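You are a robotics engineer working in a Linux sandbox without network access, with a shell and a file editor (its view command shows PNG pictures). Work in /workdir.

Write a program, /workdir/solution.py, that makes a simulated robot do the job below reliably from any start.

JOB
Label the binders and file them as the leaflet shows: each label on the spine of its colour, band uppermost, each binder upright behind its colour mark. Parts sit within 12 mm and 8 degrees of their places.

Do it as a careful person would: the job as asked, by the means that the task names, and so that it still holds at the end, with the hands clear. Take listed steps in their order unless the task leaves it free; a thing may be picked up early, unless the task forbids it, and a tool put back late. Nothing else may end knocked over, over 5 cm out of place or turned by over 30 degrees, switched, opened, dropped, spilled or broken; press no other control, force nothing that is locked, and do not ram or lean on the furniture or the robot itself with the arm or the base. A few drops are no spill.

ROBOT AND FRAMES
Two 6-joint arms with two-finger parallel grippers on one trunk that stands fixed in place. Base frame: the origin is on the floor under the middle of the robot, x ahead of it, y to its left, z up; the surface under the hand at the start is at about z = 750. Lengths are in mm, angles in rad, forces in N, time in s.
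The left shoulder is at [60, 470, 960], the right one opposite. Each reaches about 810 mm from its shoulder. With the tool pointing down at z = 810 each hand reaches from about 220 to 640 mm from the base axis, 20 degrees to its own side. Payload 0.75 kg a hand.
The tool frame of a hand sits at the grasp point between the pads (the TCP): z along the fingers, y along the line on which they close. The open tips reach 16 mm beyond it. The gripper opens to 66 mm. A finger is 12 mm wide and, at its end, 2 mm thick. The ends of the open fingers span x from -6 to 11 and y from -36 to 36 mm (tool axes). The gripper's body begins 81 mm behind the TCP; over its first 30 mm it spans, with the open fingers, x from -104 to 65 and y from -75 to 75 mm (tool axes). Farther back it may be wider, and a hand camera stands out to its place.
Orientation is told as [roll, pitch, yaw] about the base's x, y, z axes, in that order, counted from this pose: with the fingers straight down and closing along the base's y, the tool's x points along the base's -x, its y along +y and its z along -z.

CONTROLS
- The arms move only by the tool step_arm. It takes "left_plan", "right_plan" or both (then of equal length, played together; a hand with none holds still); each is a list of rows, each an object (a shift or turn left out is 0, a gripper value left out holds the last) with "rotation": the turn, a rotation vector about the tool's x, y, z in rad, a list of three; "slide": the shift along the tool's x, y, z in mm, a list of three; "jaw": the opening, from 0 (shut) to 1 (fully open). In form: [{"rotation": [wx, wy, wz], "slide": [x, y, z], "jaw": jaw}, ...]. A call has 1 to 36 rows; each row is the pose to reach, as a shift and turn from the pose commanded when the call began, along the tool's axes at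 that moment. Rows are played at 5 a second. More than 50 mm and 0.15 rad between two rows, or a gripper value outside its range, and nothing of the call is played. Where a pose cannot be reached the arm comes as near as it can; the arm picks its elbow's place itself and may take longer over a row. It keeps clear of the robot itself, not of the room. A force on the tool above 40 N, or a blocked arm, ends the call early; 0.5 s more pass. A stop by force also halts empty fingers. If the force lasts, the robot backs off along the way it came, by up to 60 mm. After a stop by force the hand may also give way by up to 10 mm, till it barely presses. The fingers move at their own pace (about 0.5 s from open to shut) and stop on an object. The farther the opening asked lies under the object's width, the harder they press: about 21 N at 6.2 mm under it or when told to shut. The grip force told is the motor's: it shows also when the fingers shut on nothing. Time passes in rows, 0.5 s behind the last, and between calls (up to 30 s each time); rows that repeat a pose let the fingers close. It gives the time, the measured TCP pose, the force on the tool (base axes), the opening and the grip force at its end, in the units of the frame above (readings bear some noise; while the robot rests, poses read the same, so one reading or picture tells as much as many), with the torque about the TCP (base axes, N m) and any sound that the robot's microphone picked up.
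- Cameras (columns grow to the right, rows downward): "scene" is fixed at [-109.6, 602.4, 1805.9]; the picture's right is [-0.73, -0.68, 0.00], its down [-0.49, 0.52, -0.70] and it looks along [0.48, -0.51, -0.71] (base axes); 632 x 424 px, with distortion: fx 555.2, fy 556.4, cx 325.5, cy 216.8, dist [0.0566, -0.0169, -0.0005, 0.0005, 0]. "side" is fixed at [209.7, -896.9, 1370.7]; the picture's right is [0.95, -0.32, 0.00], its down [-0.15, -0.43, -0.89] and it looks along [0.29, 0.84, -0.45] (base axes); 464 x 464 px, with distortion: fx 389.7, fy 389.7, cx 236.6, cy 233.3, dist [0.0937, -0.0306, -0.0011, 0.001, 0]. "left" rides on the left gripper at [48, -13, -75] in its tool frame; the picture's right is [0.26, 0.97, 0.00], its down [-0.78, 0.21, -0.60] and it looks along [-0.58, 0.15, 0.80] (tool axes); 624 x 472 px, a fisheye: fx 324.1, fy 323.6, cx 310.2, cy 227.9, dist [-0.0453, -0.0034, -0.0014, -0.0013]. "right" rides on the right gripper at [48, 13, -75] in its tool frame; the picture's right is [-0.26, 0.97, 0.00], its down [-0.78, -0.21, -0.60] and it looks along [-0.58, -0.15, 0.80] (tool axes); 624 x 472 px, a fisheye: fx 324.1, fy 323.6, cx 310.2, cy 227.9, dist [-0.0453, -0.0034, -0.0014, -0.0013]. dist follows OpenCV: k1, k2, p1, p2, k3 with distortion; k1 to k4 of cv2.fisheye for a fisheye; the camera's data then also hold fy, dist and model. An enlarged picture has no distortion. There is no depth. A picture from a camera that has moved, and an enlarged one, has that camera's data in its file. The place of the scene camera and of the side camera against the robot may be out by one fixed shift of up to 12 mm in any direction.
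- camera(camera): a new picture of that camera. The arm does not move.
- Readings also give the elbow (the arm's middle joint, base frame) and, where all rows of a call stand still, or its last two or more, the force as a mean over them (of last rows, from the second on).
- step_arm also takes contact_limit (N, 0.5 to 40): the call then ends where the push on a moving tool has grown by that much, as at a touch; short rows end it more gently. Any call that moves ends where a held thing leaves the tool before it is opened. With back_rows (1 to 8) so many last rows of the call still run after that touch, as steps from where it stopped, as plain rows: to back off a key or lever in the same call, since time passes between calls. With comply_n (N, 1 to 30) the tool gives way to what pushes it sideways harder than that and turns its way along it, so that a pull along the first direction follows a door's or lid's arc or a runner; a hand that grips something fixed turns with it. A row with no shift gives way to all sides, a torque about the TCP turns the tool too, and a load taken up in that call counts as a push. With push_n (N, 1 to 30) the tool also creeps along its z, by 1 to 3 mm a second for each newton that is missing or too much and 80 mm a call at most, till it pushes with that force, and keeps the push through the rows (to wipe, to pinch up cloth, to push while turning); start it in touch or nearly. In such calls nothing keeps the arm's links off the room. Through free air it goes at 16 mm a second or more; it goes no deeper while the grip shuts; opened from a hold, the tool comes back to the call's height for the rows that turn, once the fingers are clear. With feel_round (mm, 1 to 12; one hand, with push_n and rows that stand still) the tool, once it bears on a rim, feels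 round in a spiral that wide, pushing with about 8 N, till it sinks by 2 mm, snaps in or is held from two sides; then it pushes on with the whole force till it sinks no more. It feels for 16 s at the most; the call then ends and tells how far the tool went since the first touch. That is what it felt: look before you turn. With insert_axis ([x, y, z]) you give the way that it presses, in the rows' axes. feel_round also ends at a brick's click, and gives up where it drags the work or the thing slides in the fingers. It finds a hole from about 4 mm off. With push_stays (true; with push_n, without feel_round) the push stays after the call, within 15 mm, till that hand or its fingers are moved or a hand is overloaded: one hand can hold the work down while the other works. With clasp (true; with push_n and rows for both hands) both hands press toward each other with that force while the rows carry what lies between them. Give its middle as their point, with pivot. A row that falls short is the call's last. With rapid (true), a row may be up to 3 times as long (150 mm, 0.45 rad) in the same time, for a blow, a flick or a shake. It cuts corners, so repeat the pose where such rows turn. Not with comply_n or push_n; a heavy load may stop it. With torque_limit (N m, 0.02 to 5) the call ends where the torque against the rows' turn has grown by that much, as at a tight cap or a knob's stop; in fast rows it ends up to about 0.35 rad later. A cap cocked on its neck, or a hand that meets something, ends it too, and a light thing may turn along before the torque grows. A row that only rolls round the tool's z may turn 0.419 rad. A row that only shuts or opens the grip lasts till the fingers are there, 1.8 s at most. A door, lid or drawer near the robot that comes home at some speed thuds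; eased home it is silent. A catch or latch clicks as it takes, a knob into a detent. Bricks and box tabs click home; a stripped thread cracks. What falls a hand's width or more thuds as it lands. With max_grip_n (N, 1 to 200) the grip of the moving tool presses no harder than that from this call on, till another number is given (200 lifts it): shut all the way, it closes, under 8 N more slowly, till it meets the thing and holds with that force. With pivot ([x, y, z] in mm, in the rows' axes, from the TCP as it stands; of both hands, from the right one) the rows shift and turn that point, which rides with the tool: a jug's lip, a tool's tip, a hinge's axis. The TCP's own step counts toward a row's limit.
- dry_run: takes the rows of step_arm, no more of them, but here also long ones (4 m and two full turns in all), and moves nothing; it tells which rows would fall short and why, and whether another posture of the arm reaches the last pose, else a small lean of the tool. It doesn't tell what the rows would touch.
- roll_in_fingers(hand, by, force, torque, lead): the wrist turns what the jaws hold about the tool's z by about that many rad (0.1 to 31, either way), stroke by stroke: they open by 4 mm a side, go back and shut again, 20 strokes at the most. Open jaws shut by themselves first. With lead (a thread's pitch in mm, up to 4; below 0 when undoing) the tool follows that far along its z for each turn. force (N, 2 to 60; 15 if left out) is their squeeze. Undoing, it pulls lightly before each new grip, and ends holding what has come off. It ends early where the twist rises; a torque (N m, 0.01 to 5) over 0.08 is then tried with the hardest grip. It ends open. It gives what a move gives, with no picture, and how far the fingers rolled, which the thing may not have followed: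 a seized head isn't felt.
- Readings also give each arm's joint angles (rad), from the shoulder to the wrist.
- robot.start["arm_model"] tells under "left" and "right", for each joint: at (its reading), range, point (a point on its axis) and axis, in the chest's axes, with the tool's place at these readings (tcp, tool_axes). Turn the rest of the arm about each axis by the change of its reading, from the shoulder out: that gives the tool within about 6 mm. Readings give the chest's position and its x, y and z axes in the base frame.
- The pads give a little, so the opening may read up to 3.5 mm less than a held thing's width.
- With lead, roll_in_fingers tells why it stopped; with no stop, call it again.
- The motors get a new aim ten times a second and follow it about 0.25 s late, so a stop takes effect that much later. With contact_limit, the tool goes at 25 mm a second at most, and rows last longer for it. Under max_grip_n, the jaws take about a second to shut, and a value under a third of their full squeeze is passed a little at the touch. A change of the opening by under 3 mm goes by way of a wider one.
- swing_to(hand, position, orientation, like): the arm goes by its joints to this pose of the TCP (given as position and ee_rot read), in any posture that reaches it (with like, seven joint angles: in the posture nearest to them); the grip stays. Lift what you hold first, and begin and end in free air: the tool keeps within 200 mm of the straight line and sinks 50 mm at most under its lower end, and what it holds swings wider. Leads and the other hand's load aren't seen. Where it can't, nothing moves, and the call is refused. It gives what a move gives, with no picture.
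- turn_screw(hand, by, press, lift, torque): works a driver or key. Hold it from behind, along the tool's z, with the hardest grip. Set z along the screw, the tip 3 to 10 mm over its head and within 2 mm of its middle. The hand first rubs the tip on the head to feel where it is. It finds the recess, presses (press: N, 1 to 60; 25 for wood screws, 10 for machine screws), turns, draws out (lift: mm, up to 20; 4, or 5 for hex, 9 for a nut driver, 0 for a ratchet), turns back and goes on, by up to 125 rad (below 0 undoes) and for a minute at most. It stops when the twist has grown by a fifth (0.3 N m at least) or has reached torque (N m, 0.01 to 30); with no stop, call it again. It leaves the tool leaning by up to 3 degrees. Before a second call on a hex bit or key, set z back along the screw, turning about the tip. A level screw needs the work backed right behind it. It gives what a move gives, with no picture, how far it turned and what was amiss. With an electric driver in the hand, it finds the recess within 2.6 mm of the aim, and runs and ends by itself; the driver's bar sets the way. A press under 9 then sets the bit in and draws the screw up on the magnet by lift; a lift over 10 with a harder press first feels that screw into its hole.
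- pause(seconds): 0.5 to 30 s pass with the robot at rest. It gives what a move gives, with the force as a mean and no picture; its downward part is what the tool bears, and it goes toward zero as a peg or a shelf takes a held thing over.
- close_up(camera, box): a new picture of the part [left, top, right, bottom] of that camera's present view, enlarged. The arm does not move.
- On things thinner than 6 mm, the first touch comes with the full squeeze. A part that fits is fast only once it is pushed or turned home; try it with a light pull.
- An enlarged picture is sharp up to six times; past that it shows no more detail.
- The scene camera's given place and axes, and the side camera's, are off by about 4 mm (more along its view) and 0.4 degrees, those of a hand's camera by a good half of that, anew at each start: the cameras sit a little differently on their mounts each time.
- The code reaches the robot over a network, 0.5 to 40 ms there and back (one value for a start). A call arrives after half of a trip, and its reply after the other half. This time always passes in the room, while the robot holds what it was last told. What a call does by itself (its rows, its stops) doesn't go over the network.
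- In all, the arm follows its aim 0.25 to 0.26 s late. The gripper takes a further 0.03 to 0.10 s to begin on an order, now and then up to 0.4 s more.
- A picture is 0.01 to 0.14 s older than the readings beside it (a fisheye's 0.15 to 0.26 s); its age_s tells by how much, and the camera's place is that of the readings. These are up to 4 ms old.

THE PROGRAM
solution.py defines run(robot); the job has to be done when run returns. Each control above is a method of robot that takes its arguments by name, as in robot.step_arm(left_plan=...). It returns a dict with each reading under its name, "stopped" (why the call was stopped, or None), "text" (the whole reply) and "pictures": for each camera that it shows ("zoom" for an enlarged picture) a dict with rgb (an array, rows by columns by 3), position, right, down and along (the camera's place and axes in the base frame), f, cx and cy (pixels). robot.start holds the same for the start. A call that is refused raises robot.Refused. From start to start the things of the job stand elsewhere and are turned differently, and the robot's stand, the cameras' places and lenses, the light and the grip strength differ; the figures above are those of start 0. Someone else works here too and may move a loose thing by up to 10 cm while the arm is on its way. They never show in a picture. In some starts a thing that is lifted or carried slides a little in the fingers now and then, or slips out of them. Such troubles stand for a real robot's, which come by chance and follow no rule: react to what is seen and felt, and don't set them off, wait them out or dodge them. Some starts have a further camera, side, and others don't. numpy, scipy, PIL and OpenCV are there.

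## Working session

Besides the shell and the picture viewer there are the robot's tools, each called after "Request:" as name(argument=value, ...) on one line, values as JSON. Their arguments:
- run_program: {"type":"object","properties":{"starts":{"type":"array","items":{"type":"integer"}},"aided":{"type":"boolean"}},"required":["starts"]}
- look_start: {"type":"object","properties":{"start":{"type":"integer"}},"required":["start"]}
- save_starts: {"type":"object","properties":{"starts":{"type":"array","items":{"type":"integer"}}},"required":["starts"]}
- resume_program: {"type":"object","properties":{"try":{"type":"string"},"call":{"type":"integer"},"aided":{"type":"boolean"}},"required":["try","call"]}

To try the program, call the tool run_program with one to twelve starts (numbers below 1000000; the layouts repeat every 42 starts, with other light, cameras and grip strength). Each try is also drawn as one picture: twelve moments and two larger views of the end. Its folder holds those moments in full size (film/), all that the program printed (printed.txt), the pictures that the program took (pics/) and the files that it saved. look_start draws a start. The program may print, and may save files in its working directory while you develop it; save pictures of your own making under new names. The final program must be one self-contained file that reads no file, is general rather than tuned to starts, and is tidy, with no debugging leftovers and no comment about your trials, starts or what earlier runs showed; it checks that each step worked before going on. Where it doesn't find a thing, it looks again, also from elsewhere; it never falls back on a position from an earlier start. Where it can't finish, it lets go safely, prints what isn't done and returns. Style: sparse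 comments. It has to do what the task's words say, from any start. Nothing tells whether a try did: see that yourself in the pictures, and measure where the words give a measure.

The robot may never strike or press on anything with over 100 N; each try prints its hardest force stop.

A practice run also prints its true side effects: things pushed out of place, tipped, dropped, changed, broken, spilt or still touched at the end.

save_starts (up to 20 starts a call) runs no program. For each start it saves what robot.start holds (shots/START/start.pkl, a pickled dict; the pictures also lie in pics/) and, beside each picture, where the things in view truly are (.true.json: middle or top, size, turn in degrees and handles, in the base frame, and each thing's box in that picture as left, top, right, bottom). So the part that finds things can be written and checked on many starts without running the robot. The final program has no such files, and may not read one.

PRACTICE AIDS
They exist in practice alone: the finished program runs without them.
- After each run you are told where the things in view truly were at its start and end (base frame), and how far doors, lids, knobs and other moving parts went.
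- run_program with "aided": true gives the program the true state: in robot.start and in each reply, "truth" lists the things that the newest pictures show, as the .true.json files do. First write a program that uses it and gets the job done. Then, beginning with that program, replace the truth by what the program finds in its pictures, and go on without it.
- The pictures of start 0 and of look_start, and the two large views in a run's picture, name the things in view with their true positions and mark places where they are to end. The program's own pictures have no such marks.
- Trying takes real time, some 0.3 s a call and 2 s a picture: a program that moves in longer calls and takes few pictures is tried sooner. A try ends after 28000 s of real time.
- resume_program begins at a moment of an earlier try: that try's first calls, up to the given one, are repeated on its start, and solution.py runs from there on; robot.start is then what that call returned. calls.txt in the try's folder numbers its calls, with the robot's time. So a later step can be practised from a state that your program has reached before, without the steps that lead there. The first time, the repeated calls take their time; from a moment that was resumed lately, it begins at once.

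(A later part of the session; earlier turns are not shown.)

```bash
cd /workdir && cat src/30_vision.py src/40_things.py src/45_search.py
```

```text
# ------------------------------------------------------------------- vision

MOUNT = {'left': pose(Rotation.from_rotvec(np.radians([-31.14, -23.97, 72.44])).as_matrix(), (47.7, -12.65, -75.5)),
         'right': pose(Rotation.from_rotvec(np.radians([-25.67, -33.35, 100.81])).as_matrix(), (47.7, 12.65, -75.5))}
TINTS = {'red': (40, 40, 24), 'orange': (54, 45, 57), 'yellow': (70, 55, 98), 'green': (48, 33, 153),
         'blue': (40, 46, 285), 'purple': (37, 44, 304), 'liner': (82, 38, 106)}
LAB = {name: np.array([light, chroma * np.cos(np.radians(hue)), chroma * np.sin(np.radians(hue))])
       for name, (light, chroma, hue) in TINTS.items()}
LAB['white'] = np.array([88.0, 0, 0])
BRIGHTER = X
FINGER = np.array([(8.2, 0, 15.3), (-0.7, 0, 15.3), (-27.4, 8.5, -45), (8.2, 5.6, 15.3), (16.6, 21.7, -25)])


def sample(image, pixels):
    shape, n = pixels.shape[:-1], pixels.size // 2
    padded = np.zeros((-(-n // 1000) * 1000, 2), 'f4')
    padded[:n] = pixels.reshape(-1, 2)
    values = cv2.remap(image, padded.reshape(-1, 1000, 2), None, cv2.INTER_LINEAR)
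    return values.reshape(len(padded), -1)[:n].reshape(shape + image.shape[2:])


def edge(a, b, outward, change, step=4.0, facing=(0, 0, 0)):
    """Samples of a line: place, direction, outward side, colour change outward (zero: any in brightness), side it is seen from."""
    a, b = np.array(a, float), np.array(b, float)
    n = max(1, round(norm(b - a) / step))
    places = a + (np.arange(n)[:, None] + 0.5) / n * (b - a)
    return np.c_[places, np.tile(np.r_[(b - a) / norm(b - a), outward, change / (norm(change) or 1), facing], (n, 1))]


def moved(T, edges):
    out = edges.copy()
    out[:, :3] = apply(T, edges[:, :3])
    for k in (3, 6, 12):
        out[:, k:k + 3] = edges[:, k:k + 3] @ T[:3, :3].T
    return out


def patch(xs, ys, zs, kind=None, weight=0):
    """Points at which a kind of colour is expected or, with a negative weight, not expected."""
    points = np.stack(np.meshgrid(xs, ys, zs), -1).reshape(-1, 3).astype(float)
    return points, kind, weight


def box(T, low, high):
    low, high = np.array(low, float), np.array(high, float)
    return T @ shift(*(low + high) / 2), (high - low) / 2


def pierce(start, way, half):
    """Where rays enter a box about the origin (infinite where they miss it), and along which axis."""
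    near, far = (-np.copysign(half, way) - start) / way, (np.copysign(half, way) - start) / way
    depth = near.max(-1)
    return np.where(np.maximum(depth, 0) < far.min(-1), depth, np.inf), near.argmax(-1)


def free_depth(eye, ways, boxes):
    depths = [pierce(apply(inv(T), eye), ways @ T[:3, :3] + 1e-9, half)[0] for T, half in boxes]
    return np.min(depths + [np.full(len(ways), np.inf)], 0)


def hidden(eye, points, boxes):
    return free_depth(eye, points - eye, boxes) < 1


class View:
    """A picture of a hand camera; points are given in the camera's frame."""

    def __init__(self, picture):
        self.lens = picture
        self.lab = cv2.GaussianBlur(cv2.cvtColor(picture['rgb'].astype('f4') / 255, cv2.COLOR_RGB2Lab), (0, 0), 0.7)
        self.clear = np.zeros(self.lab.shape[:2], 'u1')
        cv2.circle(self.clear, (int(picture['cx']), int(picture['cy'])), 305, 1, -1)
        self.clear[:4] = self.clear[-4:] = self.clear[:, :4] = self.clear[:, -4:] = 0

    def project(self, points):
        x, y, z = np.moveaxis(points, -1, 0)
        r = np.hypot(x, y) + 1e-9
        angle, k = np.minimum(np.arctan2(r, z), 1.4), self.lens['dist']
        a2 = angle * angle
        scale = angle * (1 + a2 * (k[0] + a2 * (k[1] + a2 * (k[2] + a2 * k[3])))) / r
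        return np.stack([self.lens['f'] * x * scale + self.lens['cx'], self.lens['fy'] * y * scale + self.lens['cy']], -1)

    def rays(self, pixels):
        angles = np.linspace(0, 1.4, 200)
        radii = (self.project(np.c_[np.sin(angles), 0 * angles, np.cos(angles)])[:, 0] - self.lens['cx']) / self.lens['f']
        off = (pixels - (self.lens['cx'], self.lens['cy'])) / (self.lens['f'], self.lens['fy']) + 1e-9
        angle = np.interp(norm(off, axis=1), radii, angles)
        return np.c_[off * (np.sin(angle) / norm(off, axis=1))[:, None], np.cos(angle)]

    def cover(self, corners):
        """Leaves out what lies behind a convex body."""
        i, j = np.triu_indices(len(corners), 1)
        pixels = self.project(np.linspace(corners[i], corners[j], 9).reshape(-1, 3))
        hull = cv2.convexHull(pixels.round().astype('i4'))
        cv2.fillConvexPoly(self.clear, hull, 0)
        cv2.polylines(self.clear, [hull], True, 0, 9)

    def cover_fingers(self, mount, opening):
        for side in (1, -1):
            for part in (np.vstack([FINGER, (17, 4, -25), (-27, 27, -45)]),
                         np.array([(x, y, z) for x, z in ((17, -33), (24, -46), (28, -66), (-26, -45), (-26, -68))
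                                   for y in (7, 30)], float)):
                self.cover(apply(inv(mount), (part + (0, opening / 2, 0)) * (1, side, 1)))

    def likeness(self, kind):
        light, a, b = np.moveaxis(self.lab, -1, 0)
        chroma = np.hypot(a, b)
        if kind in ('dark', 'white'):
            light = light / np.percentile(light[self.clear > 0], 75)
            return np.clip((0.68 - light if kind == 'dark' else light - 0.9) / 0.2, 0, 1) * np.clip((18 - chroma) / 6, 0, 1)
        off = wrap(np.arctan2(b, a) - np.radians(TINTS[kind][2]))
        width = np.radians({'blue': 13, 'purple': 13, 'green': 28}.get(kind, 20))
        return np.clip((chroma - 11) / 9, 0, 1) * np.exp(-(off / width) ** 4)

    def tint(self, colour, T, patches):
        """How well the first of the patches shows a colour."""
        return sample(self.likeness(colour), self.project(apply(T, patches[0][0]))).mean()

    def search(self, camera, patches, guesses, grain, keep=4):
        """The best few of many places (x, y, z, yaw) of a level thing, each refined, by its colours."""
        distance = np.median(norm(guesses[:, :3] - camera[:3, 3], axis=1))
        signs = {kind: ((2 * self.likeness(kind) - 1) * self.clear).astype('f4') for _, kind, _ in patches}
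        random = np.random.default_rng(0)

        def score(places, blur):
            maps = {k: cv2.GaussianBlur(m, (0, 0), max(0.6, blur * self.lens['f'] / distance)) for k, m in signs.items()}
            T = np.tile(np.eye(4, dtype='f4'), (len(places), 1, 1))
            T[:, :3, :3], T[:, :3, 3] = rot(2, places[:, 3]), places[:, :3]
            T = inv(camera).astype('f4') @ T
            return sum(weight * sample(maps[kind], self.project(apply(T, points).astype('f4'))).mean(1)
                       for points, kind, weight in patches)

        scores, best = np.concatenate([score(part, grain / 3) for part in np.array_split(guesses, len(guesses) // 8000 + 1)]), []
        for _ in range(keep):
            best.append(guesses[np.argmax(scores)])
            near = norm(guesses[:, :2] - best[-1][:2], axis=1) < 2.1 * grain
            scores[near & (np.abs(wrap(guesses[:, 3] - best[-1][3])) < 0.5)] = -9
        best = np.array(best)
        for spread in grain * 0.6 ** np.arange(1, 6):
            tries = best[:, None] + random.normal(size=(keep, 150, 4)) * spread * [1, 1, 0.6, 0.01]
            tries[:, 0] = best
            scores = score(tries.reshape(-1, 4), spread / 3).reshape(keep, -1)
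            best = tries[np.arange(keep), scores.argmax(1)]
        return best[np.argsort(-scores.max(1))]

    def shows(self, T, edges):
        points = apply(T, edges[:, :3])
        return (sample(self.clear, self.project(points)) > 0) & (((edges[:, 12:] @ T[:3, :3].T) * points).sum(1) <= 0)

    def trace(self, T, edges, reach):
        """Where each edge sample shows: pixels, normals, which are in view and which were found."""
        points = apply(T, edges[:, :3])
        pixels = self.project(points)
        along, outward = (self.project(points + 0.2 * edges[:, k:k + 3] @ T[:3, :3].T) - pixels for k in (3, 6))
        normals = along[:, ::-1] * (-1, 1) / (norm(along, axis=1)[:, None] + 1e-9)
        normals *= np.sign((normals * outward).sum(1))[:, None]
        steps = np.arange(-reach - 1.5, reach + 1.6, 0.5)
        lines = pixels[:, None] + steps[:, None] * normals[:, None]
        colours = sample(self.lab, lines)
        change = colours[:, 4:] - colours[:, :-4]
        match = np.where(edges[:, None, 9:12].any(2), (change * edges[:, None, 9:12]).sum(2), np.abs(change[..., 0]))
        match *= np.clip(1.6 * match / (norm(change, axis=2) + 1e-6), 0, 1) * sample(self.clear, lines[:, 2:-2])
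        steps = steps[2:-2]
        peak = np.argmax((np.sqrt(np.maximum(match, 0)) * np.exp(-0.5 * (steps / reach) ** 2))[:, 1:-1], 1) + 1
        early, before, top, after, late = (match[np.arange(len(peak)), np.clip(peak + k, 0, len(steps) - 1)] for k in (-6, -1, 0, 1, 6))
        offset = steps[peak] + 0.25 * np.clip((before - after) / np.minimum(before - 2 * top + after, -1e-6), -2, 2)
        shown = self.shows(T, edges)
        return pixels + offset[:, None] * normals, normals, shown, shown & (top > 2.5) & (top > 2 * np.minimum(early, late))

    def fit(self, edges, place, spread, reaches=(14, 8, 4, 3)):
        """Fits the numbers x, of covariance spread about 0, for which place(x) lays the edges on the picture."""
        x, prior = np.zeros(len(spread)), inv(spread)
        nudges = np.diag(np.sqrt(np.diag(spread))) * 1e-3
        for reach in reaches:
            targets, normals, shown, found = self.trace(place(x), edges, reach)

            def misses(values):
                return ((targets - self.project(apply(place(values), edges[:, :3]))) * normals).sum(1)

            for width in (reach / 1.5, reach / 3, reach / 4):
                miss = misses(x)
                slope = np.stack([(miss - misses(x + n)) / n.sum() for n in nudges], 1)
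                weights = found / (1 + (miss / width) ** 2) ** 2 / 6
                information = slope.T @ (slope * weights[:, None]) + prior
                x = x + np.linalg.solve(information, slope.T @ (weights * miss) - prior @ x)
        agree = found & (np.abs(misses(x)) < 1.3)
        return Fit(x, inv(information), shown, found, agree)


class Fit:
    def __init__(self, x, spread, shown, found, agree):
        self.x, self.spread, self.shown, self.found, self.agree = x, spread, shown, found, agree
        self.count = int(agree.sum())
        self.share = self.count / max(1, shown.sum())


def nudged(x):
    return pose(Rotation.from_rotvec(x[3:6]).as_matrix(), x[:3])


def finger_edges(opening):
    front, back, root, outer, flank = FINGER + (0, opening / 2, 0)
    return np.vstack([edge(a * mirror, b * mirror, np.multiply(out, mirror), BRIGHTER, step)
                      for mirror in ((1, 1, 1), (1, -1, 1))
                      for a, b, out, step in ((front, back, Z, 0.7), (back, root, -X, 3), (outer, flank, X, 1.5))])


# ------------------------------------------------------------------- things
# Label: x toward its band. Block: x like the labels', origin in the middle of its top.
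# Binder: x toward its top, z out of the spine, origin in the middle of the spine.
# Holder: slots side by side along x, marks toward -y, origin on the table.

LEAFLET_MARKS = ('red', 'blue', 'yellow', 'green', 'purple', 'orange')
BLOCK_TOP, SORTER_TOP, STAND_TOP, UPRIGHT_TOP = 810.3, 926.0, 918.0, 972.0
LABEL_ON_SPINE = 39.3
BINDER_CORNERS = np.array([(x, y, z) for x in (-111, 111) for y in (-12, 12) for z in (-168, 0)], float)
BINDER_OUTLINE = np.linspace([(-111, 0, 0), (111, 0, 0), (111, 0, -168), (-111, 0, -168)],
                             [(111, 0, 0), (111, 0, -168), (-111, 0, -168), (-111, 0, 0)], 8, endpoint=False).reshape(-1, 3)
LABEL_CORNERS = np.array([(x, y, 0) for x in (-33, 33) for y in (-9, 9)], float)
TOP_EDGE = pose(rot(1, np.pi / 2), (111, 0, -84))
UPRIGHT = inv(TOP_EDGE)
MIDDLE = shift(z=-84)
HALF_TURNS = [np.diag([*signs, 1.0]) for signs in ((1, 1, 1), (-1, -1, 1), (1, -1, -1), (-1, 1, -1))]
TWINS = MIDDLE @ np.array(HALF_TURNS) @ inv(MIDDLE)
SPINE, TOP, FORE, BOTTOM = range(4)
DEPTHS = (168, 222, 168, 222)
RIMS = [MIDDLE @ pose(rot(1, rim * np.pi / 2)) @ shift(z=DEPTHS[rim] / 2) for rim in range(4)]
DIVIDER = np.array([(-92, 38), (-48, 42), (-23, 50), (-6.5, 62), (4, 80), (23, 140), (31, 167), (39, 183),
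                    (52, 190), (92, 190)], float)


def outline(x0, x1, y0, y1, change, sides='-x +x -y +y', step=3.0, trim=2):
    lines = {'-x': ((x0, y0 + trim, 0), (x0, y1 - trim, 0), -X), '+x': ((x1, y0 + trim, 0), (x1, y1 - trim, 0), X),
             '-y': ((x0 + trim, y0, 0), (x1 - trim, y0, 0), -Y), '+y': ((x0 + trim, y1, 0), (x1 - trim, y1, 0), Y)}
    return np.vstack([edge(*lines[side], change, step) for side in sides.split()])


def label_place(k):
    return shift(-25.3, (k - 2.5) * 36.3)


BANDS = np.array([label_place(k) @ shift(24) for k in range(6)])
MARKS = np.array([pose(rot(0, np.pi / 2), ((k - 2.5) * 37, -92, 22)) for k in range(6)])


def field_edges(colour, step=3.0):
    return outline(-31.8, 15, -7.7, 7.7, LAB[colour] - LAB['white'] - 15 * BRIGHTER, step=step, trim=1.5)


def label_edges(colour):
    return np.vstack([field_edges(colour), outline(15, 33, -9, 9, LAB['liner'] - LAB[colour], '+x -y +y')])


def label_patches(colour):
    return [patch([19, 24, 29], [-5, 0, 5], 0, colour, 1), patch(np.arange(-26, 11, 9), [-4, 4], 0, colour, -0.4),
            patch(np.arange(-26, 11, 9), [-4, 4], 0, 'white', 0.5), patch([24, 40], [-16, 16], 0, colour, -0.5)]


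def block_edges(labels):
    paler = np.array([-0.5, 0.3, -1])
    parts = [outline(-32, 32, -114, 114, paler, '+x -y +y', 5)]
    parts += [edge((-32, y - 6, 0), (-32, y + 6, 0), -X, paler - BRIGHTER, 3) for y in np.arange(-3, 4) * 36.3]
    return np.vstack(parts + [moved(label_place(k), label_edges(colour)) for colour, k in labels.items()])


def block_patches(labels):
    gaps, rows = np.arange(-3, 4) * 36.3, (np.arange(6) - 2.5) * 36.3
    parts = [patch([-22, -5], gaps, 0, 'liner', 1), patch(20, np.arange(-105, 106, 30), 0, 'liner', 1),
             patch([-42, 42], gaps, 0, 'liner', -0.7), patch([-20, 0, 20], [-124, 124], 0, 'liner', -0.4),
             patch(-32.5, gaps, -35, 'dark', 0.4)]
    taken = rows[list(labels.values())] if labels else rows
    return parts + [patch([-26, -16], taken, 0, 'liner', -0.1 * len(taken))]


def circle(T, radius, change, n):
    return np.vstack([moved(T @ flat(0, 0, 0, angle), edge((radius, -1, 0), (radius, 1, 0), X, change))
                      for angle in np.arange(n) * 2 * np.pi / n])


def spine_marks(colour, labelled):
    parts = [outline(x - 0.6, x + 0.6, -6, 6, LAB[colour] - LAB['white'], '-x +x', 2, 1) for x in (2.3, 76.4)[:2 - 2 * labelled]]
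    return np.vstack(parts + [circle(shift(-71), 7, LAB[colour] - LAB['white'], 16), circle(shift(-71), 4.8, BRIGHTER, 16)])


def binder_edges(colour, eye, depth=168, labelled=False):
    """The outline of the coloured faces that show from the eye, down to a depth behind the spine, and the spine's marks."""
    paler = -LAB[colour] * (0, 1, 1)
    parts = [np.zeros((0, 15))]
    if eye[2] > 0:
        parts += [spine_marks(colour, labelled), outline(-111, 111, -11, 11, paler, '-x +x', 2)]
    for side in (1, -1):
        y, shows = 11 * side, eye[1] * side > 11
        if shows != (eye[2] > 0):
            parts.append(edge((-109, y, 0), (109, y, 0), side * Y + Z * shows, paler))
        if shows and depth > 160:
            parts.append(edge((-109, y, -168), (109, y, -168), -Z, paler, 6))
        for end in (1, -1):
            if eye[0] * end > 111:
                parts.append(edge((111 * end, y, -2), (111 * end, y, 2 - depth), end * X if shows else side * Y, paler))
            elif shows:
                parts.append(edge((111 * end, y, -2), (111 * end, y, 2 - depth), end * X, paler, 6))
    return np.vstack(parts)


def top_edges(colour, eye, rims=False):
    """What shows of a binder's top, from its middle: the pages sunk between the covers, and the rim of the spine."""
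    tint = LAB[colour] * (0, 1, 1)
    parts = [edge((x, -7, -4), (x, 7, -4), np.sign(x) * X, -BRIGHTER, 2) for x in (-74, 76)]
    for side in (1, -1):
        z = 0 if eye[1] * side > 8.8 else -4
        parts.append(edge((-70, 8.8 * side, z), (70, 8.8 * side, z), -side * Y, LAB['white'] - LAB[colour]))
        if rims and eye[1] * side < 11:
            parts.append(edge((-82, 11 * side, 0), (82, 11 * side, 0), side * Y, -tint))
    if eye[0] > -84:
        parts.append(edge((-84, -10, 0), (-84, 10, 0), -X, -tint, 2))
    return np.vstack(parts)


def upright_edges(colour, eye):
    return np.vstack([moved(UPRIGHT, binder_edges(colour, apply(TOP_EDGE, eye), labelled=True)), top_edges(colour, eye)])


def page_edges(colour, eye, rim):
    """Where the pages meet the covers, if the eye sees into this rim."""
    _, y, z = apply(inv(RIMS[rim]), eye)
    half, sunk = DEPTHS[rim - 1] / 2 - 14, 8 if rim == FORE else 4
    return [moved(RIMS[rim] @ shift(0, 8.8 * side, -sunk * (y * side < 8.8)),
                  edge(-half * X, half * X, -side * Y, LAB['white'] - LAB[colour]))
            for side in (1, -1) if abs(y) * sunk < 13 * z]


def whole_edges(colour, eye, labelled):
    """A binder from any side: its outline, and the pages between its covers."""
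    edges = binder_edges(colour, eye, labelled=labelled)
    for rim in (TOP, FORE, BOTTOM):
        if apply(inv(RIMS[rim]), eye)[2] > 0:
            near_rim = (apply(inv(RIMS[rim]), edges[:, :3])[:, 2] > -0.5) & (edges[:, 1] * eye[1] > 121)
            edges = np.vstack([edges[~near_rim], *page_edges(colour, eye, rim)])
    return edges


def telling_edges(colour, eye, labelled):
    """What tells a binder's sides apart: the rivets in its back, the marks on its spine and the pages at its fore edge."""
    parts = [np.zeros((0, 15))] + [edges[::3] for edges in page_edges(colour, eye, FORE)]
    if eye[1] > 0.4 * norm(eye):
        parts += [circle(pose(rot(0, -np.pi / 2), (x, 11, -30)), 2.7, LAB[colour] * (0, 1, 1), 8) for x in (-40, 40)]
    if eye[2] > 0.4 * norm(eye):
        parts.append(spine_marks(colour, labelled))
    return np.vstack(parts)


def spine_patches(colour):
    return [patch([-102, -90, -55, -40, -25, -10, 90, 102], [-6, 6], 0, colour, 1), patch(-71, 0, 0, colour, -0.4),
            patch(np.arange(-90, 91, 30), [-19, 19], 0, colour, -0.6), patch([-120, 120], [-5, 5], 0, colour, -0.4)]


def upright_patches(colour):
    along = np.arange(-70, 71, 20)
    return [patch(along, 0, [-40, -110, -180], colour, 1), patch(along, 0, [-250, 40], colour, -0.5),
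            patch([-105, 105], 0, [-40, -110, -180], colour, -0.5)]


def upper_rim(T):
    return int(np.argmax([(T @ rim)[2, 2] for rim in RIMS]))


def squarely(T):
    """Whether a binder is known to stand or lie on one of its faces."""
    return np.abs(T[2, :3]).max() > 1 - 1e-9


def standing(T):
    return squarely(T) and abs(T[2, 1]) < 0.5


def spine_up(T):
    return standing(T) and upper_rim(T) == SPINE


def upright(T):
    return standing(T) and upper_rim(T) == TOP


def in_sorter(T):
    return spine_up(T) and T[2, 3] > STAND_TOP + 4


def over(T, boxes, margin=0):
    """Whether a binder's middle is over any of the boxes."""
    return gaps((T @ MIDDLE)[None, :3, 3] * (1, 1, 0) + TABLE * Z, 0, boxes).min() <= margin


def in_place(off):
    """Whether a binder's top, seen from where it belongs, is there; pictures tell its height least well."""
    return (np.abs(off[:3, 3]) < (12, 12, 16)).all() and norm(rotvec(off)) < np.radians(6)


def binder_box(T, grow=0.0):
    return box(T, np.array([-111, -11, -168]) - grow, np.array([111, 11, 0]) + grow)


def slot_place(k):
    return pose(np.array([Z, -X, -Y]).T, ((k - 2.5) * 37, -84, 117))


def holder_edges():
    """What lies behind a divider may be darker or brighter than its top, as the light falls."""
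    parts = []
    for k, side, ((y0, z0), (y1, z1)) in product(range(-3, 4), (-1, 1), zip(DIVIDER, DIVIDER[1:])):
        line = (k * 37 + 1.5 * side, y0, z0), (k * 37 + 1.5 * side, y1, z1), side * X
        if k == 3 * side:
            parts.append(edge(*line, BRIGHTER, 4, -side * X))
        else:
            parts += [edge(*line, -BRIGHTER, 8, side * X), edge(*line, 0 * BRIGHTER, 8, -side * X)]
    for y, z in ((-92, 38), (92, 190)):
        out = np.sign(y) * Y
        parts.append(edge((-110, y, z), (110, y, z), out, BRIGHTER, 4, -out))
        parts.append(edge((-110, y, 0), (110, y, 0), -Z, BRIGHTER, 6, out))
    for side in (-1, 1):
        parts.append(edge((112.5 * side, -90, 0), (112.5 * side, 90, 0), -Z, BRIGHTER, 6, side * X))
    return np.vstack(parts)


def holder_boxes(T):
    return [box(T, (-112.5, y, 0), (112.5, 92, z)) for y, z in ((-92, 48), (-23, 80), (4, 140), (23, 190))]


def holder_cores(T):
    return [box(T, (-110, 42, 2), (110, 90, 180)), box(T, (-110, 20, 2), (110, 90, 115)), box(T, (-110, -90, 2), (110, 90, 33))]


def holder_patches():
    """Its body is dark; just outside its outline, the part of each side that faces away is not."""
    rim = [(x, y, z) for x in (-105, 105) for y, z in DIVIDER[[0, 1, 3, 5, 8, 9]] * (0.92, 0.93)]
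    body = rim + [(x, y, z) for x in (-100, -50, 0, 50, 100) for y, z in ((-84, 30), (84, 180), (84, 8), (0, 60))]
    beyond = [(x * 1.2, y, z) for x, y, z in rim] + [(x, y, z) for x in (-100, -50, 0, 50, 100) for y, z in ((-112, 40), (108, 195))]
    beyond += [(x, y, 0) for x in (-130, 130) for y in (-80, 0, 80)] + [(x, y, 0) for x in (-90, 0, 90) for y in (-110, 110)]
    return [(np.array(body, float), 'dark', 1), (np.array(beyond, float), 'dark', -0.75)]


# ---------------------------------------------------- search in any position

class Silhouette:
    """Rays of one picture in and round the patches of a binder's colour; signs tell how well each has that colour."""

    def __init__(self, view, camera, colour, blockers, alike=()):
        likeness = cv2.GaussianBlur(view.likeness(colour), (0, 0), 2)
        patches = cv2.morphologyEx((likeness * view.clear > 0.5).astype('u1'), cv2.MORPH_OPEN, np.ones((9, 9)))
        near = (cv2.distanceTransform(1 - patches, cv2.DIST_L2, 3) < 45) & (view.clear > 0)
        rows, columns = np.nonzero(near)
        picks = np.random.default_rng(0).permutation(len(rows))[:700]
        rows, columns = rows[picks], columns[picks]
        self.eye, self.ways = camera[:3, 3], view.rays(np.c_[columns, rows]) @ camera[:3, :3].T
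        self.depths = free_depth(self.eye, self.ways, blockers)
        self.signs = (2 * likeness[rows, columns] - 1) * np.isinf(free_depth(self.eye, self.ways, alike))
        self.seeds = self.ways[(patches[rows, columns] > 0) & (self.signs > 0) & (self.ways[:, 2] < -0.3)]
        self.weight = near.sum() / max(1, len(rows)) / view.lens['f'] ** 2

    def score(self, middles):
        """The area in which binders with these middles would show their colour and do, less that in which they don't."""
        R = middles[:, :3, :3].astype('f4')
        start = ((self.eye - middles[:, None, :3, 3]) @ R).astype('f4')
        ways = self.ways.astype('f4') @ R + np.float32(1e-9)
        depth, axis = pierce(start, ways, np.float32([111, 11, 84]))
        coloured = (depth < self.depths) & ((axis == 1) | ((axis == 2) & (ways[..., 2] < 0)))
        return self.weight * (coloured @ self.signs)


def half_height(R):
    return np.abs(R[..., 2, :3]) @ (111, 11, 84)


def search_binder(sights, boxes, keep=8):
    """Likely poses of a binder, however it lies, best first."""
    random, n = np.random.default_rng(0), 5000
    sights = [sight for sight in sights if len(sight.seeds) > 15]
    if not sights:
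        return []

    def score(T):
        raised = np.minimum(T[:, 2, 3] - half_height(T) - TABLE, 30)
        sunk = np.maximum(-6 - gaps(apply(T @ inv(MIDDLE), BINDER_BALLS[:, :3]), 8, boxes).min(1), 0)
        shown = sum(np.concatenate([sight.score(part) for part in np.array_split(T, len(T) // 500 + 1)]) for sight in sights)
        return shown - np.abs(shown) * (raised / 600 + sunk / 60)

    tilt = np.choose(random.integers(0, 5, n), [0, np.pi / 2, -np.pi / 2, *random.uniform(-np.pi / 2, np.pi / 2, (2, n))])
    spin = random.integers(0, 4, n) * np.pi / 2 + random.normal(size=n) * 0.5 * (random.random(n) < 0.25)
    T = np.tile(np.eye(4), (n, 1, 1))
    T[:, :3, :3] = rot(2, random.uniform(-np.pi, np.pi, n)) @ rot(0, tilt) @ rot(1, spin)
    heights = TABLE + half_height(T) + random.uniform(0, 220, n) * (random.random(n) < 0.3)
    for k, sight in enumerate(sights):
        part = slice(k, n, len(sights))
        ways = sight.seeds[random.integers(0, len(sight.seeds), (len(T[part]), 2))].sum(1)
        T[part, :3, 3] = sight.eye + ways * ((heights[part] - sight.eye[2]) / ways[:, 2])[:, None]
    scores = score(T)
    for spread, count in zip(0.72 ** np.arange(11), (60, 40, 30, 20, 20, 14, 14, keep, keep, keep, keep)):
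        T = T[np.argsort(-scores)[:count]]
        if count == 20:
            T = np.array([T[k] @ S for k in range(5) for S in HALF_TURNS] + list(T[5:]))
        tries = np.repeat(T[:, None], 40, 1)
        noise = random.normal(size=(len(T), 39, 6)) * (random.random((len(T), 39, 6)) < 0.6) * spread
        tries[:, 1:, :3, :3] = Rotation.from_rotvec(0.25 * noise[..., :3].reshape(-1, 3)).as_matrix().reshape(-1, 39, 3, 3) @ T[:, None, :3, :3]
        tries[:, 1:, :3, 3] += 30 * noise[..., 3:]
        tries[..., 2, 3] = np.maximum(tries[..., 2, 3], TABLE + half_height(tries))
        scores = score(tries.reshape(-1, 4, 4)).reshape(len(T), -1)
        T, scores = tries[np.arange(len(T)), scores.argmax(1)], scores.max(1)
    DBG('   search', *np.sort(-scores * 1000).round())
    return list(T[np.argsort(-scores)] @ inv(MIDDLE))
```

```bash
cd /workdir && cat src/60_scene.py
```

```text
# -------------------------------------------------------------------- scene

SURVEYS = {
    'binders': [(370, 280, 1190, 0, 0.1), (370, 180, 1180, 0, 0.1), (370, 400, 1180, 0, 0.1), (300, 300, 1130, 0, 0.35)],
    'block': [(340, -120, 1100, 0.4, 0.12), (330, -50, 1080, 0.6, 0.15), (380, -180, 1120, 0.2, 0.2)],
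    'holder': [(370, -400, 1220, 0, 0.2), (380, -330, 1210, 0, 0.25), (400, -490, 1210, 0, 0.25), (300, -400, 1150, 0, 0.3)]}
REST = {'left': grasp((330, 430, 1170), 0.2), 'right': grasp((330, -470, 1180), 0.2)}


def grid(xs, ys, z, yaws):
    return np.stack(np.meshgrid(xs, ys, z, yaws), -1).reshape(-1, 4)


SORTER_PLACES = grid(np.arange(330, 660, 8), np.arange(20, 620, 8), SORTER_TOP, np.arange(-0.8, 0.81, 0.08))


def around(T, far, grain, turn, turn_step):
    steps, turns = np.arange(-far, far + 1, grain), np.arange(-turn, turn + 1e-6, turn_step)
    return grid(T[0, 3] + steps, T[1, 3] + steps, T[2, 3], yaw_of(T) + turns)


def level(T, z):
    return flat(T[0, 3], T[1, 3], z, yaw_of(T))


class Scene:
    """Where things are, as the hand cameras last showed them."""

    def __init__(self, robot):
        self.robot = robot
        self.arms = {side: Arm(robot, side) for side in SHOULDER}
        self.left, self.right = self.arms['left'], self.arms['right']
        self.block = self.holder = self.sorter = None
        self.home, self.near_side = None, 1
        self.binders, self.labels, self.loose, self.places_on_block = {}, {}, {}, {}
        self.seen_by, self.last_seen, self.votes = {}, {}, {}
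        self.laid, self.stuck, self.filed, self.unknown = set(), set(), set(), []
        self.marks = {colour: k for k, colour in enumerate(LEAFLET_MARKS)}

    def sorter_box(self):
        return box(self.sorter, (-90, -142, -1), (90, 142, 50))

    def over_sorter(self, binder, margin=0):
        return self.sorter is not None and over(binder, [self.sorter_box()], margin)

    def over_holder(self, binder):
        return over(binder, holder_boxes(self.holder), 20)

    def obstacles(self, without=()):
        boxes = ROOM + self.unknown
        if self.sorter is not None and 'sorter' not in without:
            boxes.append(self.sorter_box())
        if self.block is not None and 'block' not in without:
            boxes += [box(self.block, (-33, -115, -60), (33, 115, 0)), box(self.block, (-59, -100, -2), (0, 100, 0))]
        if self.holder is not None and 'holder' not in without:
            boxes += holder_boxes(self.holder)
        boxes += [binder_box(T) for colour, T in self.binders.items() if colour not in without and colour not in self.filed]
        return boxes + [binder_box(self.slot(colour), 3) for colour in self.filed if colour not in without]

    def slot(self, colour):
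        return self.holder @ slot_place(self.marks[colour])

    def label_source(self, colour):
        return self.loose[colour] if colour in self.loose else self.block @ label_place(self.labels[colour])

    def lose(self, colour):
        self.filed.discard(colour)
        self.last_seen[colour] = self.binders.pop(colour)

    def other(self, arm):
        return self.right if arm is self.left else self.left

    def go(self, arm, goal, jaw=None, without=()):
        other = self.other(arm)
        if goal is not REST[arm.side] and not (other.colour or other.waiting):
            self.rest(other)
        boxes = self.obstacles(without)
        centres, radii = balls(other, other.q[None], other.opening)
        boxes += [box(shift(*c), -np.full(3, r), np.full(3, r)) for c, r in zip(centres[0, 9:], radii[9:])]
        q = arm.ik(goal)
        if slack(q) < -0.08:
            raise Trouble(f'the {arm.side} arm does not reach there')
        pace = (40, 0.13) if arm.load is None else (30, 0.1)
        for _ in range(2):
            arm.follow(route(arm, q, boxes), *pace, jaw=jaw)
            far, angle = apart(arm.pose, goal)
            if far < 16 and angle < 0.08:
                return
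            show(arm, 'fell short', goal)
            arm.anchor()

    def rest(self, arm):
        if arm.pose[1, 3] * np.sign(SHOULDER[arm.side][1]) < 300 or arm.pose[2, 3] < 1060:
            self.go(arm, REST[arm.side])

    def survey_views(self, arm, thing):
        for x, y, z, yaw, lean in SURVEYS[thing]:
            self.go(arm, flat(x, y, z, yaw) @ grasp((0, 0, 0), lean), arm.widest)
            yield arm.view()

    def calibrate(self, arm):
        """Finds how the camera sits on the hand from the outline of the open fingers."""
        side, best = arm.side, None
        for x, y, yaw in ((300, 330, 0.9), (290, 230, 1.2), (300, 420, 0.0)):
            sign = 1 if side == 'left' else -1
            self.go(arm, flat(x, sign * y, 1080, -sign * yaw) @ grasp((0, 0, 0), -0.3), jaw=66)
            fit = arm.picture().fit(finger_edges(arm.opening), lambda x: inv(MOUNT[side] @ nudged(x)),
                                             np.diag(np.square([2, 2, 3, 0.004, 0.004, 0.004])), (22, 12, 6, 3))
            DBG('mount', side, fit.x[:3], round(fit.share, 2))
            if best is None or fit.share > best.share:
                best = fit
            if best.share > 0.62:
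                break
        arm.mount = MOUNT[side] @ nudged(best.x)

    def blockers(self, without=()):
        boxes = [binder_box(T, -1) for colour, T in self.binders.items() if colour not in without and colour not in self.filed]
        return boxes + [binder_box(self.slot(colour), 5) for colour in self.filed if colour not in without]

    def solids(self, without):
        """All that may hide a fallen binder."""
        return self.blockers((without,)) + holder_cores(self.holder) + [PLATFORM, box(self.block, (-31, -113, -60), (31, 113, -1))]

    def guesses(self, arm, view, name, was, patches, places, grain=8, keep=4):
        """Where a level thing may be, and by how much that may be out: as it was, near there, and by a search."""
        if was is not None:
            if self.seen_by.get(name) is arm:
                yield [was], 4
            yield [was @ shift(x, y) for x in (0, -11, 11) for y in (0, -9, 9, -18, 18)], 10
        if places is None:
            places = around(was, 128, grain, 0.6, grain / 110)
        eye, found = arm.camera[:3, 3], view.search(arm.camera, patches, places, grain, keep)
        yield [flat(*eye + (place[:3] - eye) * (places[0, 2] - eye[2]) / (place[2] - eye[2]), place[3]) for place in found], 21

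    def see_binder(self, arm, view, colour, places=None):
        """Looks for a binder that stands spine up."""
        was = self.binders.get(colour)
        height = SORTER_TOP if was is None else was[2, 3]

        def model(T, eye):
            return binder_edges(colour, eye, 100 if height == SORTER_TOP else 168, colour in self.laid), self.blockers((colour,))

        def spine_match(kind, T):
            return view.tint(kind, inv(arm.camera) @ T, spine_patches(kind))

        for guesses, doubt in self.guesses(arm, view, colour, was, spine_patches(colour), places):
            fit = arm.locate(view, guesses, model, (doubt, doubt, 0.7, 0.03, 0.004, doubt / 250))
            if fit is None:
                continue
            ring = norm(fit.edges[:, :2] - (-71, 0), axis=1) < 8
            across = fit.agree[np.abs(fit.edges[:, 3]) < 0.5].sum()
            DBG('binder', colour, doubt, fit.count, round(fit.share, 2), fit.agree[ring].sum(), across, round(fit.strain), view=view, fit=fit, arm=arm, name=colour + ' binder')
            if any(apart(T, fit.place)[0] < 15 and spine_match(other, fit.place) > spine_match(colour, fit.place) for other, T in self.binders.items()):
                continue
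            if fit.count * fit.share >= 22 and fit.share > (0.5 if doubt < 5 else 0.6) and across >= 8 and (was is not None or fit.agree[ring].sum() >= 14):
                self.binders[colour], self.seen_by[colour] = level(arm.believe(fit), height), arm
                return True
        return False

    def see_upright(self, arm, view, colour, anywhere=False):
        """Looks for a binder that stands upright on the table."""
        def model(T, eye):
            return upright_edges(colour, eye), self.blockers((colour,))

        for guesses, doubt in self.guesses(arm, view, colour, self.binders[colour] @ TOP_EDGE, upright_patches(colour), None):
            if doubt > 10 and not anywhere:
                break
            fit = arm.locate(view, guesses, model, (doubt, doubt, 0.7, 0.004, 0.004, doubt / 250))
            if fit is not None:
                DBG('upright', colour, doubt, fit.count, round(fit.share, 2), round(fit.strain), fit.place[:2, 3], view=view, fit=fit, arm=arm)
            if fit is not None and fit.count >= 45 and fit.share > 0.6:
                self.binders[colour], self.seen_by[colour] = level(arm.believe(fit), UPRIGHT_TOP) @ UPRIGHT, arm
                return True
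        return False

    def look_at_upright(self, arm, colour):
        top = self.binders[colour] @ TOP_EDGE
        points = apply(top, patch([-95, -30, 30, 95], [-14, 14], [5, -110, -215])[0])
        return self.look_at(arm, points, 300, lambda view: self.see_upright(arm, view, colour, True), slant=0.7 * top[:3, 1])

    def settled(self, T):
        """A binder's pose, made exact where it stands or lies on the table or stands in the sorter."""
        middle, axis = T @ MIDDLE, np.argmax(np.abs(T[2, :3]))
        up = T[:3, axis] * np.sign(T[2, axis])
        height = TABLE + (111, 11, 84)[axis] + (SORTER_TOP - STAND_TOP) * self.over_sorter(T)
        if up[2] < 0.997 or abs(middle[2, 3] - height) > 12 or self.over_holder(T):
            return T
        return pose(Rotation.align_vectors([Z], [up])[0].as_matrix() @ T[:3, :3], (*middle[:2, 3], height)) @ inv(MIDDLE)

    def see_anyhow(self, arm, view, colour, guess=None):
        """Looks for a binder in any position, near where it was or at a guess."""
        blockers, labelled = self.solids(colour), colour in self.laid
        place = self.binders[colour] if guess is None else guess
        for doubt, reaches, others in ((10, (24, 14, 8, 4), ()), (6, (10, 6, 3), (X, -X, Z, -Z))):
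            upward = np.abs(place[2, :3]).round() * squarely(place)
            freedom = np.r_[np.where(upward, 0.7, doubt), np.where(upward == squarely(place), doubt / 130, 0.004)]
            guesses = [place] + [place @ shift(*10 * way) for way in others if not upward @ way]
            fit = arm.locate(view, guesses, lambda T, eye: (whole_edges(colour, eye, labelled), blockers), freedom, reaches)
            if fit is None:
                return False
            place = self.settled(fit.place)
        DBG('anyhow', colour, fit.count, round(fit.share, 2), round(fit.strain), apply(fit.place, (0, 0, -84)), fit.place[2, :3] * 100, view=view, fit=fit, arm=arm)
        if fit.count * fit.share < (32 if guess is None else 45) or fit.share < 0.62:
            return False
        self.binders[colour], self.seen_by[colour] = self.settled(arm.believe(fit)), arm
        votes = self.votes.setdefault(colour, np.zeros(4))
        for k, T in enumerate(fit.place @ TWINS):
            edges = telling_edges(colour, apply(inv(T), arm.camera[:3, 3]), labelled)
            edges = edges[~hidden(arm.camera[:3, 3], apply(T, edges[:, :3]), blockers)]
            if len(edges):
                marks = view.fit(edges, lambda x: inv(arm.camera) @ T @ shift(*x), np.eye(3), (4, 3))
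                votes[k] += 2 * marks.count - marks.shown.sum()
        DBG('   votes', votes)
        return True

    def see_overhang(self, colour):
        """How far the spine of a binder that is being stood up is out from over its foot."""
        arm, view, binder = self.right, self.right.view(), self.binders[colour]
        guesses = [binder @ shift(0, y, -20) @ pose(rot(0, tilt)) @ shift(z=20) for tilt in (0, 0.15, -0.15, 0.3, -0.3) for y in (0, 8, -8)]
        fit = arm.locate(view, guesses, lambda T, eye: (whole_edges(colour, eye, colour in self.laid), self.blockers((colour,))),
                         (10, 8, 8, 0.1, 0.05, 0.1), (20, 12, 6, 3))
        DBG('overhang', fit.count, round(fit.share, 2), apply(fit.place, (0, 0, -84)), np.degrees(fit.place[2, :2]), view=view, fit=fit, arm=arm)
        if fit is None or fit.count < 60 or fit.share < 0.6:
            return np.zeros(3)
        self.binders[colour] = level(fit.place @ shift(z=-84), STAND_TOP)
        return 148 * fit.place[2, 1] * -self.binders[colour][:3, 1]

    def tell_sides(self, colour):
        """Takes the binder to lie the way round that its marks speak for; whether they do so clearly."""
        votes = self.votes[colour]
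        best = np.argmax(votes)
        self.binders[colour], self.votes[colour] = self.binders[colour] @ TWINS[best], votes[np.arange(4) ^ best]
        return np.diff(np.sort(votes))[-1] > 7

    def look_at_binder(self, arm, colour, avoid=(), tries=3):
        binder = self.binders[colour]
        across = binder[:3, 1] * (1, 1, 0) + binder[:3, 2] * (1, 1, 0) * abs(binder[2, 1])
        return self.look_at(arm, apply(binder, patch(np.linspace(-120, 120, 5), 0, [10, -84, -178])[0]), 330,
                            lambda view: self.see_anyhow(arm, view, colour), avoid, 0.5 * across / max(norm(across), 1), tries)

    def see_standing(self, arm, view, colour):
        binder = self.binders[colour]
        return (self.see_upright if upright(binder) else self.see_binder if spine_up(binder) else self.see_anyhow)(arm, view, colour)

    def label_offset(self, arm, view, colour):
        """Where the label lies on its binder's spine, seen from the place that it is meant for."""
        place = self.binders[colour] @ shift(LABEL_ON_SPINE)
        fit = arm.locate(view, [place @ shift(x) for x in (0, -12, 12)], lambda T, eye: (field_edges(colour, 2), ()),
                         (10, 6, 0.2, 0.002, 0.002, 0.15))
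        DBG('label', colour, fit.count, round(fit.share, 2), (inv(place) @ fit.place)[:2, 3], np.degrees(yaw_of(inv(place) @ fit.place)).round(1), view=view, fit=fit, arm=arm)
        if fit.count < 35 or fit.share < 0.6:
            raise Trouble(f'the {colour} label does not show on its spine')
        return inv(place) @ fit.place

    def views_around(self, place, distance):
        """Pictures of a place from the nearer hand, from the other, and then of the whole table."""
        points = patch(np.linspace(-0.4, 0.4, 3) * distance, np.linspace(-0.45, 0.45, 4) * distance, [10, 0.3 * distance])[0]
        for arm in sorted(self.arms.values(), key=lambda arm: norm(SHOULDER[arm.side] - place)):
            tried = []
            for attempt in range(3):
                try:
                    tried.append(viewpoint(arm, points + (*place[:2], TABLE), self.obstacles(), distance, tried, attempt, (0, 0, 0)))
                    self.go(arm, tried[-1], arm.widest)
                except Trouble:
                    continue
                yield arm, arm.view()
        for arm, thing in ((self.left, 'binders'), (self.right, 'block'), (self.right, 'holder')):
            yield from ((arm, view) for view in self.survey_views(arm, thing))

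    def find_binder(self, colour):
        """Looks for a binder that has fallen or been moved, and finds out which way round it is."""
        place, sights = apply(self.last_seen.get(colour, self.sorter), (0, 0, -84)), []
        self.unknown = [box(shift(*place[:2]), (-170, -170, 0), (170, 170, 975))]
        self.votes.pop(colour, None)
        solid = self.solids(colour)
        alike = [box(self.block, (-60, -120, -3), (36, 120, 3)), box(self.holder, (-112, -96, 5), (112, -88, 38))]
        try:
            for arm, view in self.views_around(place, 380):
                if self.see_binder(arm, view, colour, SORTER_PLACES):
                    return
                sights.append(Silhouette(view, arm.camera, colour, solid, alike))
                if any(self.see_anyhow(arm, view, colour, guess) for guess in search_binder(sights[-2:], solid)[:4]):
                    break
            else:
                raise Trouble(f'the {colour} binder is not to be seen')
        finally:
            self.unknown = []
        tried = [arm.pose]
        while len(tried) < 5 and self.look_at_binder(arm, colour, tried) and not self.tell_sides(colour):
            tried.append(arm.pose)
        self.tell_sides(colour)
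        DBG('found', colour, apply(self.binders[colour], (0, 0, -84)), self.binders[colour][2, :3] * 100, self.votes[colour]); tell(colour + ' binder')

    def see_label(self, arm, view, colour, places=None):
        """Looks for a label that lies loose and face up."""
        for guesses, doubt in self.guesses(arm, view, colour + ' label', self.loose.get(colour), label_patches(colour), places, 6):
            fit = arm.locate(view, guesses, lambda T, eye: (field_edges(colour, 2), self.blockers()), (doubt, doubt, 0.3, 0.002, 0.002, 0.15), (8, 5, 3))
            if fit is not None: DBG('loose', colour, doubt, fit.count, round(fit.share, 2), fit.place[:3, 3], view=view, fit=fit, arm=arm, name=colour + ' spine label')
            if fit is None or any(apart(self.label_source(other), fit.place)[0] < 10 for other in self.labels):
                continue
            if fit.count >= 36 and fit.share > 0.75 and view.tint(colour, inv(arm.camera) @ fit.place, label_patches(colour)) > 0.3:
                self.loose[colour], self.seen_by[colour + ' label'] = level(arm.believe(fit), guesses[0][2, 3]), arm
                return True
        return False

    def find_label(self, colour):
        """Looks for a fallen label on the block and on the table."""
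        place = self.last_seen[colour + ' label'][:3, 3]
        near = around(flat(*place[:2], BLOCK_TOP, 0), 150, 6, np.pi, 0.2)
        on_block = near[gaps(near[:, None, :3], 0, [box(self.block, (-59, -115, -1), (33, 115, 1))])[:, 0] <= 0]
        for arm, view in self.views_around(place, 260):
            if any(self.see_label(arm, view, colour, places) for places in (on_block, near + (TABLE - BLOCK_TOP) * np.eye(4)[2]) if len(places)):
                return
        raise Trouble(f'the {colour} label is not to be seen')

    def find_binders(self):
        for view in self.survey_views(self.left, 'binders'):
            if all([self.see_binder(self.left, view, c, SORTER_PLACES) for c in LEAFLET_MARKS if c not in self.binders]):
                break
        if not self.binders:
            raise Trouble('the binders are not to be seen')
        places = np.array(list(self.binders.values()))
        self.sorter = flat(*places[:, :2, 3].mean(0), TABLE, np.median([yaw_of(T) for T in places]))

    def read_colours(self, arm, view, places):
        """Which colour shows at which of six places."""
        colours = list(LEAFLET_MARKS)
        pixels = view.project(apply(inv(arm.camera) @ places, patch([-4, 0, 4], [-4, 0, 4], 0)[0]))
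        seen = np.median(sample(view.lab, pixels), axis=1)
        misfit = np.abs(wrap(np.arctan2(seen[:, 2], seen[:, 1])[:, None] - np.radians([TINTS[c][2] for c in colours])))
        shown = sample(view.clear, pixels).all(1) & (norm(seen[:, 1:], axis=1) > 8)
        rows, picks = linear_sum_assignment(misfit ** 2 * shown[:, None])
        if shown.sum() >= 5 and misfit[rows, picks][shown].max() < 0.45:
            return {colours[j]: k for k, j in zip(rows, picks)}
        return None

    def see_block(self, arm, view, places=None, again=False):
        """Looks for the label block; again means that it was the last thing that this arm saw."""
        for guesses, doubt in self.guesses(arm, view, 'block', self.block, block_patches(self.labels), places):
            labels = self.labels if self.block is not None else self.read_colours(arm, view, guesses[0] @ BANDS)
            fit = labels is not None and arm.locate(view, guesses, lambda T, eye: (block_edges(labels), self.blockers()),
                                                    None if again and doubt < 5 else (20, 20, 0.3, 0.002, 0.002, 0.08))
            if not fit:
                continue
            DBG('block', doubt, fit.count, round(fit.share, 2), round(fit.strain), view=view, fit=fit, arm=arm, name='label block')
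            if fit.count >= 50 and fit.share > 0.65:
                self.block, self.labels, self.seen_by['block'] = level(arm.believe(fit), BLOCK_TOP), labels, arm
                self.places_on_block.update(labels)
                return True
        return False

    def find_block(self):
        places = grid(np.arange(300, 690, 8), np.arange(-300, 200, 8), BLOCK_TOP, np.arange(-1.0, 1.01, 0.08))
        if not any(self.see_block(self.right, view, places) for view in self.survey_views(self.right, 'block')):
            raise Trouble('the label block is not to be seen')

    def look_at(self, arm, points, distance, see, avoid=(), slant=(0, 0, 0), tries=3):
        """Tries one viewpoint after another until see(view) succeeds."""
        tried = list(avoid)
        for attempt in range(tries):
            tried.append(viewpoint(arm, points, self.obstacles(), distance * (1 + 0.2 * attempt), tried, attempt, slant))
            self.go(arm, tried[-1], arm.widest)
            if see(arm.view()):
                return True
        return False

    def look_at_block(self, arm, avoid=(), again=False):
        points = apply(self.block, patch([-50, -15, 25], np.linspace(-105, 105, 7), 1)[0])
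        if not self.look_at(arm, points, 300, lambda view: self.see_block(arm, view, again=again), avoid):
            self.find_block()

    def align(self, arm):
        """Sees the block from two places, which tells how the hand is turned against the readings."""
        for _ in range(3):
            self.look_at_block(arm, [arm.pose], True)
            DBG('error', arm.side, arm.error * np.r_[[1000] * 6, 1, 1, 1], np.sqrt(np.diag(arm.doubt))[5] * 1000)
            if arm.doubt[5, 5] < 0.02 ** 2:
                break

    def holder_blockers(self, T, without=None):
        return holder_cores(T) + [binder_box(T @ slot_place(self.marks[c]), 6) for c in self.filed if c != without]

    def see_holder(self, view, places=None):
        """Looks for the holder; the binders in it have to show in their slots."""
        arm, edges = self.right, holder_edges()

        def better(best, guesses, doubt, factor):
            fit = arm.locate(view, guesses, lambda T, eye: (edges, self.holder_blockers(T)), (doubt, doubt, 0.3, 0.002, 0.002, doubt / 250))
            if fit is None or fit.count < 25:
                return best
            due = (fit.found | fit.shown & (fit.edges[:, 9] > 0)).sum()
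            fit.support, due = np.sum([(fit.count, due)] + [self.in_slot(view, colour, fit.place) for colour in self.filed], 0)
            fit.share, fit.merit = fit.support / due, fit.support ** 2 / due - fit.strain / 2
            DBG('holder', doubt, fit.count, fit.support, round(fit.share, 2), round(fit.strain), view=view, fit=fit, arm=arm, name='binder holder')
            return fit if best is None or fit.merit > factor * best.merit else best

        best = None
        for guesses, doubt in self.guesses(arm, view, 'holder', self.holder, holder_patches(), places, 12, 12):
            best = better(best, guesses, doubt, 1.2)
            if best is not None and best.support >= 70 and best.share > 0.9:
                break
        if best is not None and best.share <= 0.9:
            best = better(best, [best.place @ shift(x) for x in (-37, 37)], 9, 1.2)
        if best is None or best.support < 70 or best.share < 0.5:
            return False
        self.holder, self.seen_by['holder'] = level(arm.believe(best), TABLE), arm
        return True

    def in_slot(self, view, colour, holder):
        """How many edge samples show a binder upright in its slot, and how many should."""
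        top = holder @ slot_place(self.marks[colour]) @ TOP_EDGE
        fit = self.right.locate(view, [top @ shift(0, y, z) for z in (0, 20) for y in (0, -6, 6)],
                                lambda T, eye: (upright_edges(colour, eye), self.holder_blockers(holder, colour)), (5, 4, 4, 0.02, 0.04, 0.02))
        return (0, 0) if fit is None else (fit.count * in_place(inv(top) @ fit.place), fit.shown.sum())

    def see_filed(self, view, colour):
        count, due = self.in_slot(view, colour, self.holder)
        DBG('filed', colour, count, due)
        return count >= max(30, 0.45 * due)

    def glimpse_holder(self, view):
        """Whether what little shows of the holder agrees with the last sight of it."""
        arm, edges = self.right, holder_edges()
        fit = arm.locate(view, [self.holder], lambda T, eye: (edges, self.holder_blockers(T)))
        if fit is None:
            return True
        DBG('holder glimpse', fit.count, round(fit.share, 2), round(fit.strain), view=view, fit=fit, arm=arm, name='binder holder')
        if fit.count >= 30 and fit.share > 0.55:
            self.holder = level(arm.believe(fit), TABLE)
        return fit.shown.sum() < 50 or fit.share > 0.35

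    def holder_unmoved(self, view):
        before = self.holder
        return self.see_holder(view) and apart(before, self.holder)[0] < 18

    def look_past_binder(self, near):
        """Sees the holder from a pose close to near(), with a binder in the right hand."""
        arm, tried = self.right, []
        for attempt in range(5):
            edges, blockers = moved(self.holder, holder_edges()[::3]), self.holder_blockers(self.holder)
            tried.append(viewpoint_with_load(arm, near(), edges, blockers, self.obstacles(), tried, attempt))
            try:
                self.go(arm, tried[-1])
            except NoWay:
                continue
            if self.holder_unmoved(arm.view(top=True)):
                return True
        return False

    def look_at_holder(self, see=None, avoid=()):
        points = apply(self.holder, [(x, y, z) for x in (-110, -40, 40, 110) for y, z in DIVIDER[[0, 3, 5, 7, 9]]])
        return self.look_at(self.right, points, 290 + 10 * len(self.filed), see or self.holder_unmoved, avoid,
                            0.08 * len(self.filed) * self.holder[:3, 1])

    def find_holder(self):
        places = grid(np.arange(350, 760, 12), np.arange(-640, -190, 12), TABLE, np.arange(-np.pi, np.pi, 0.13))
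        if not any(self.see_holder(view, places) for view in self.survey_views(self.right, 'holder')):
            raise Trouble('the holder is not to be seen')
```

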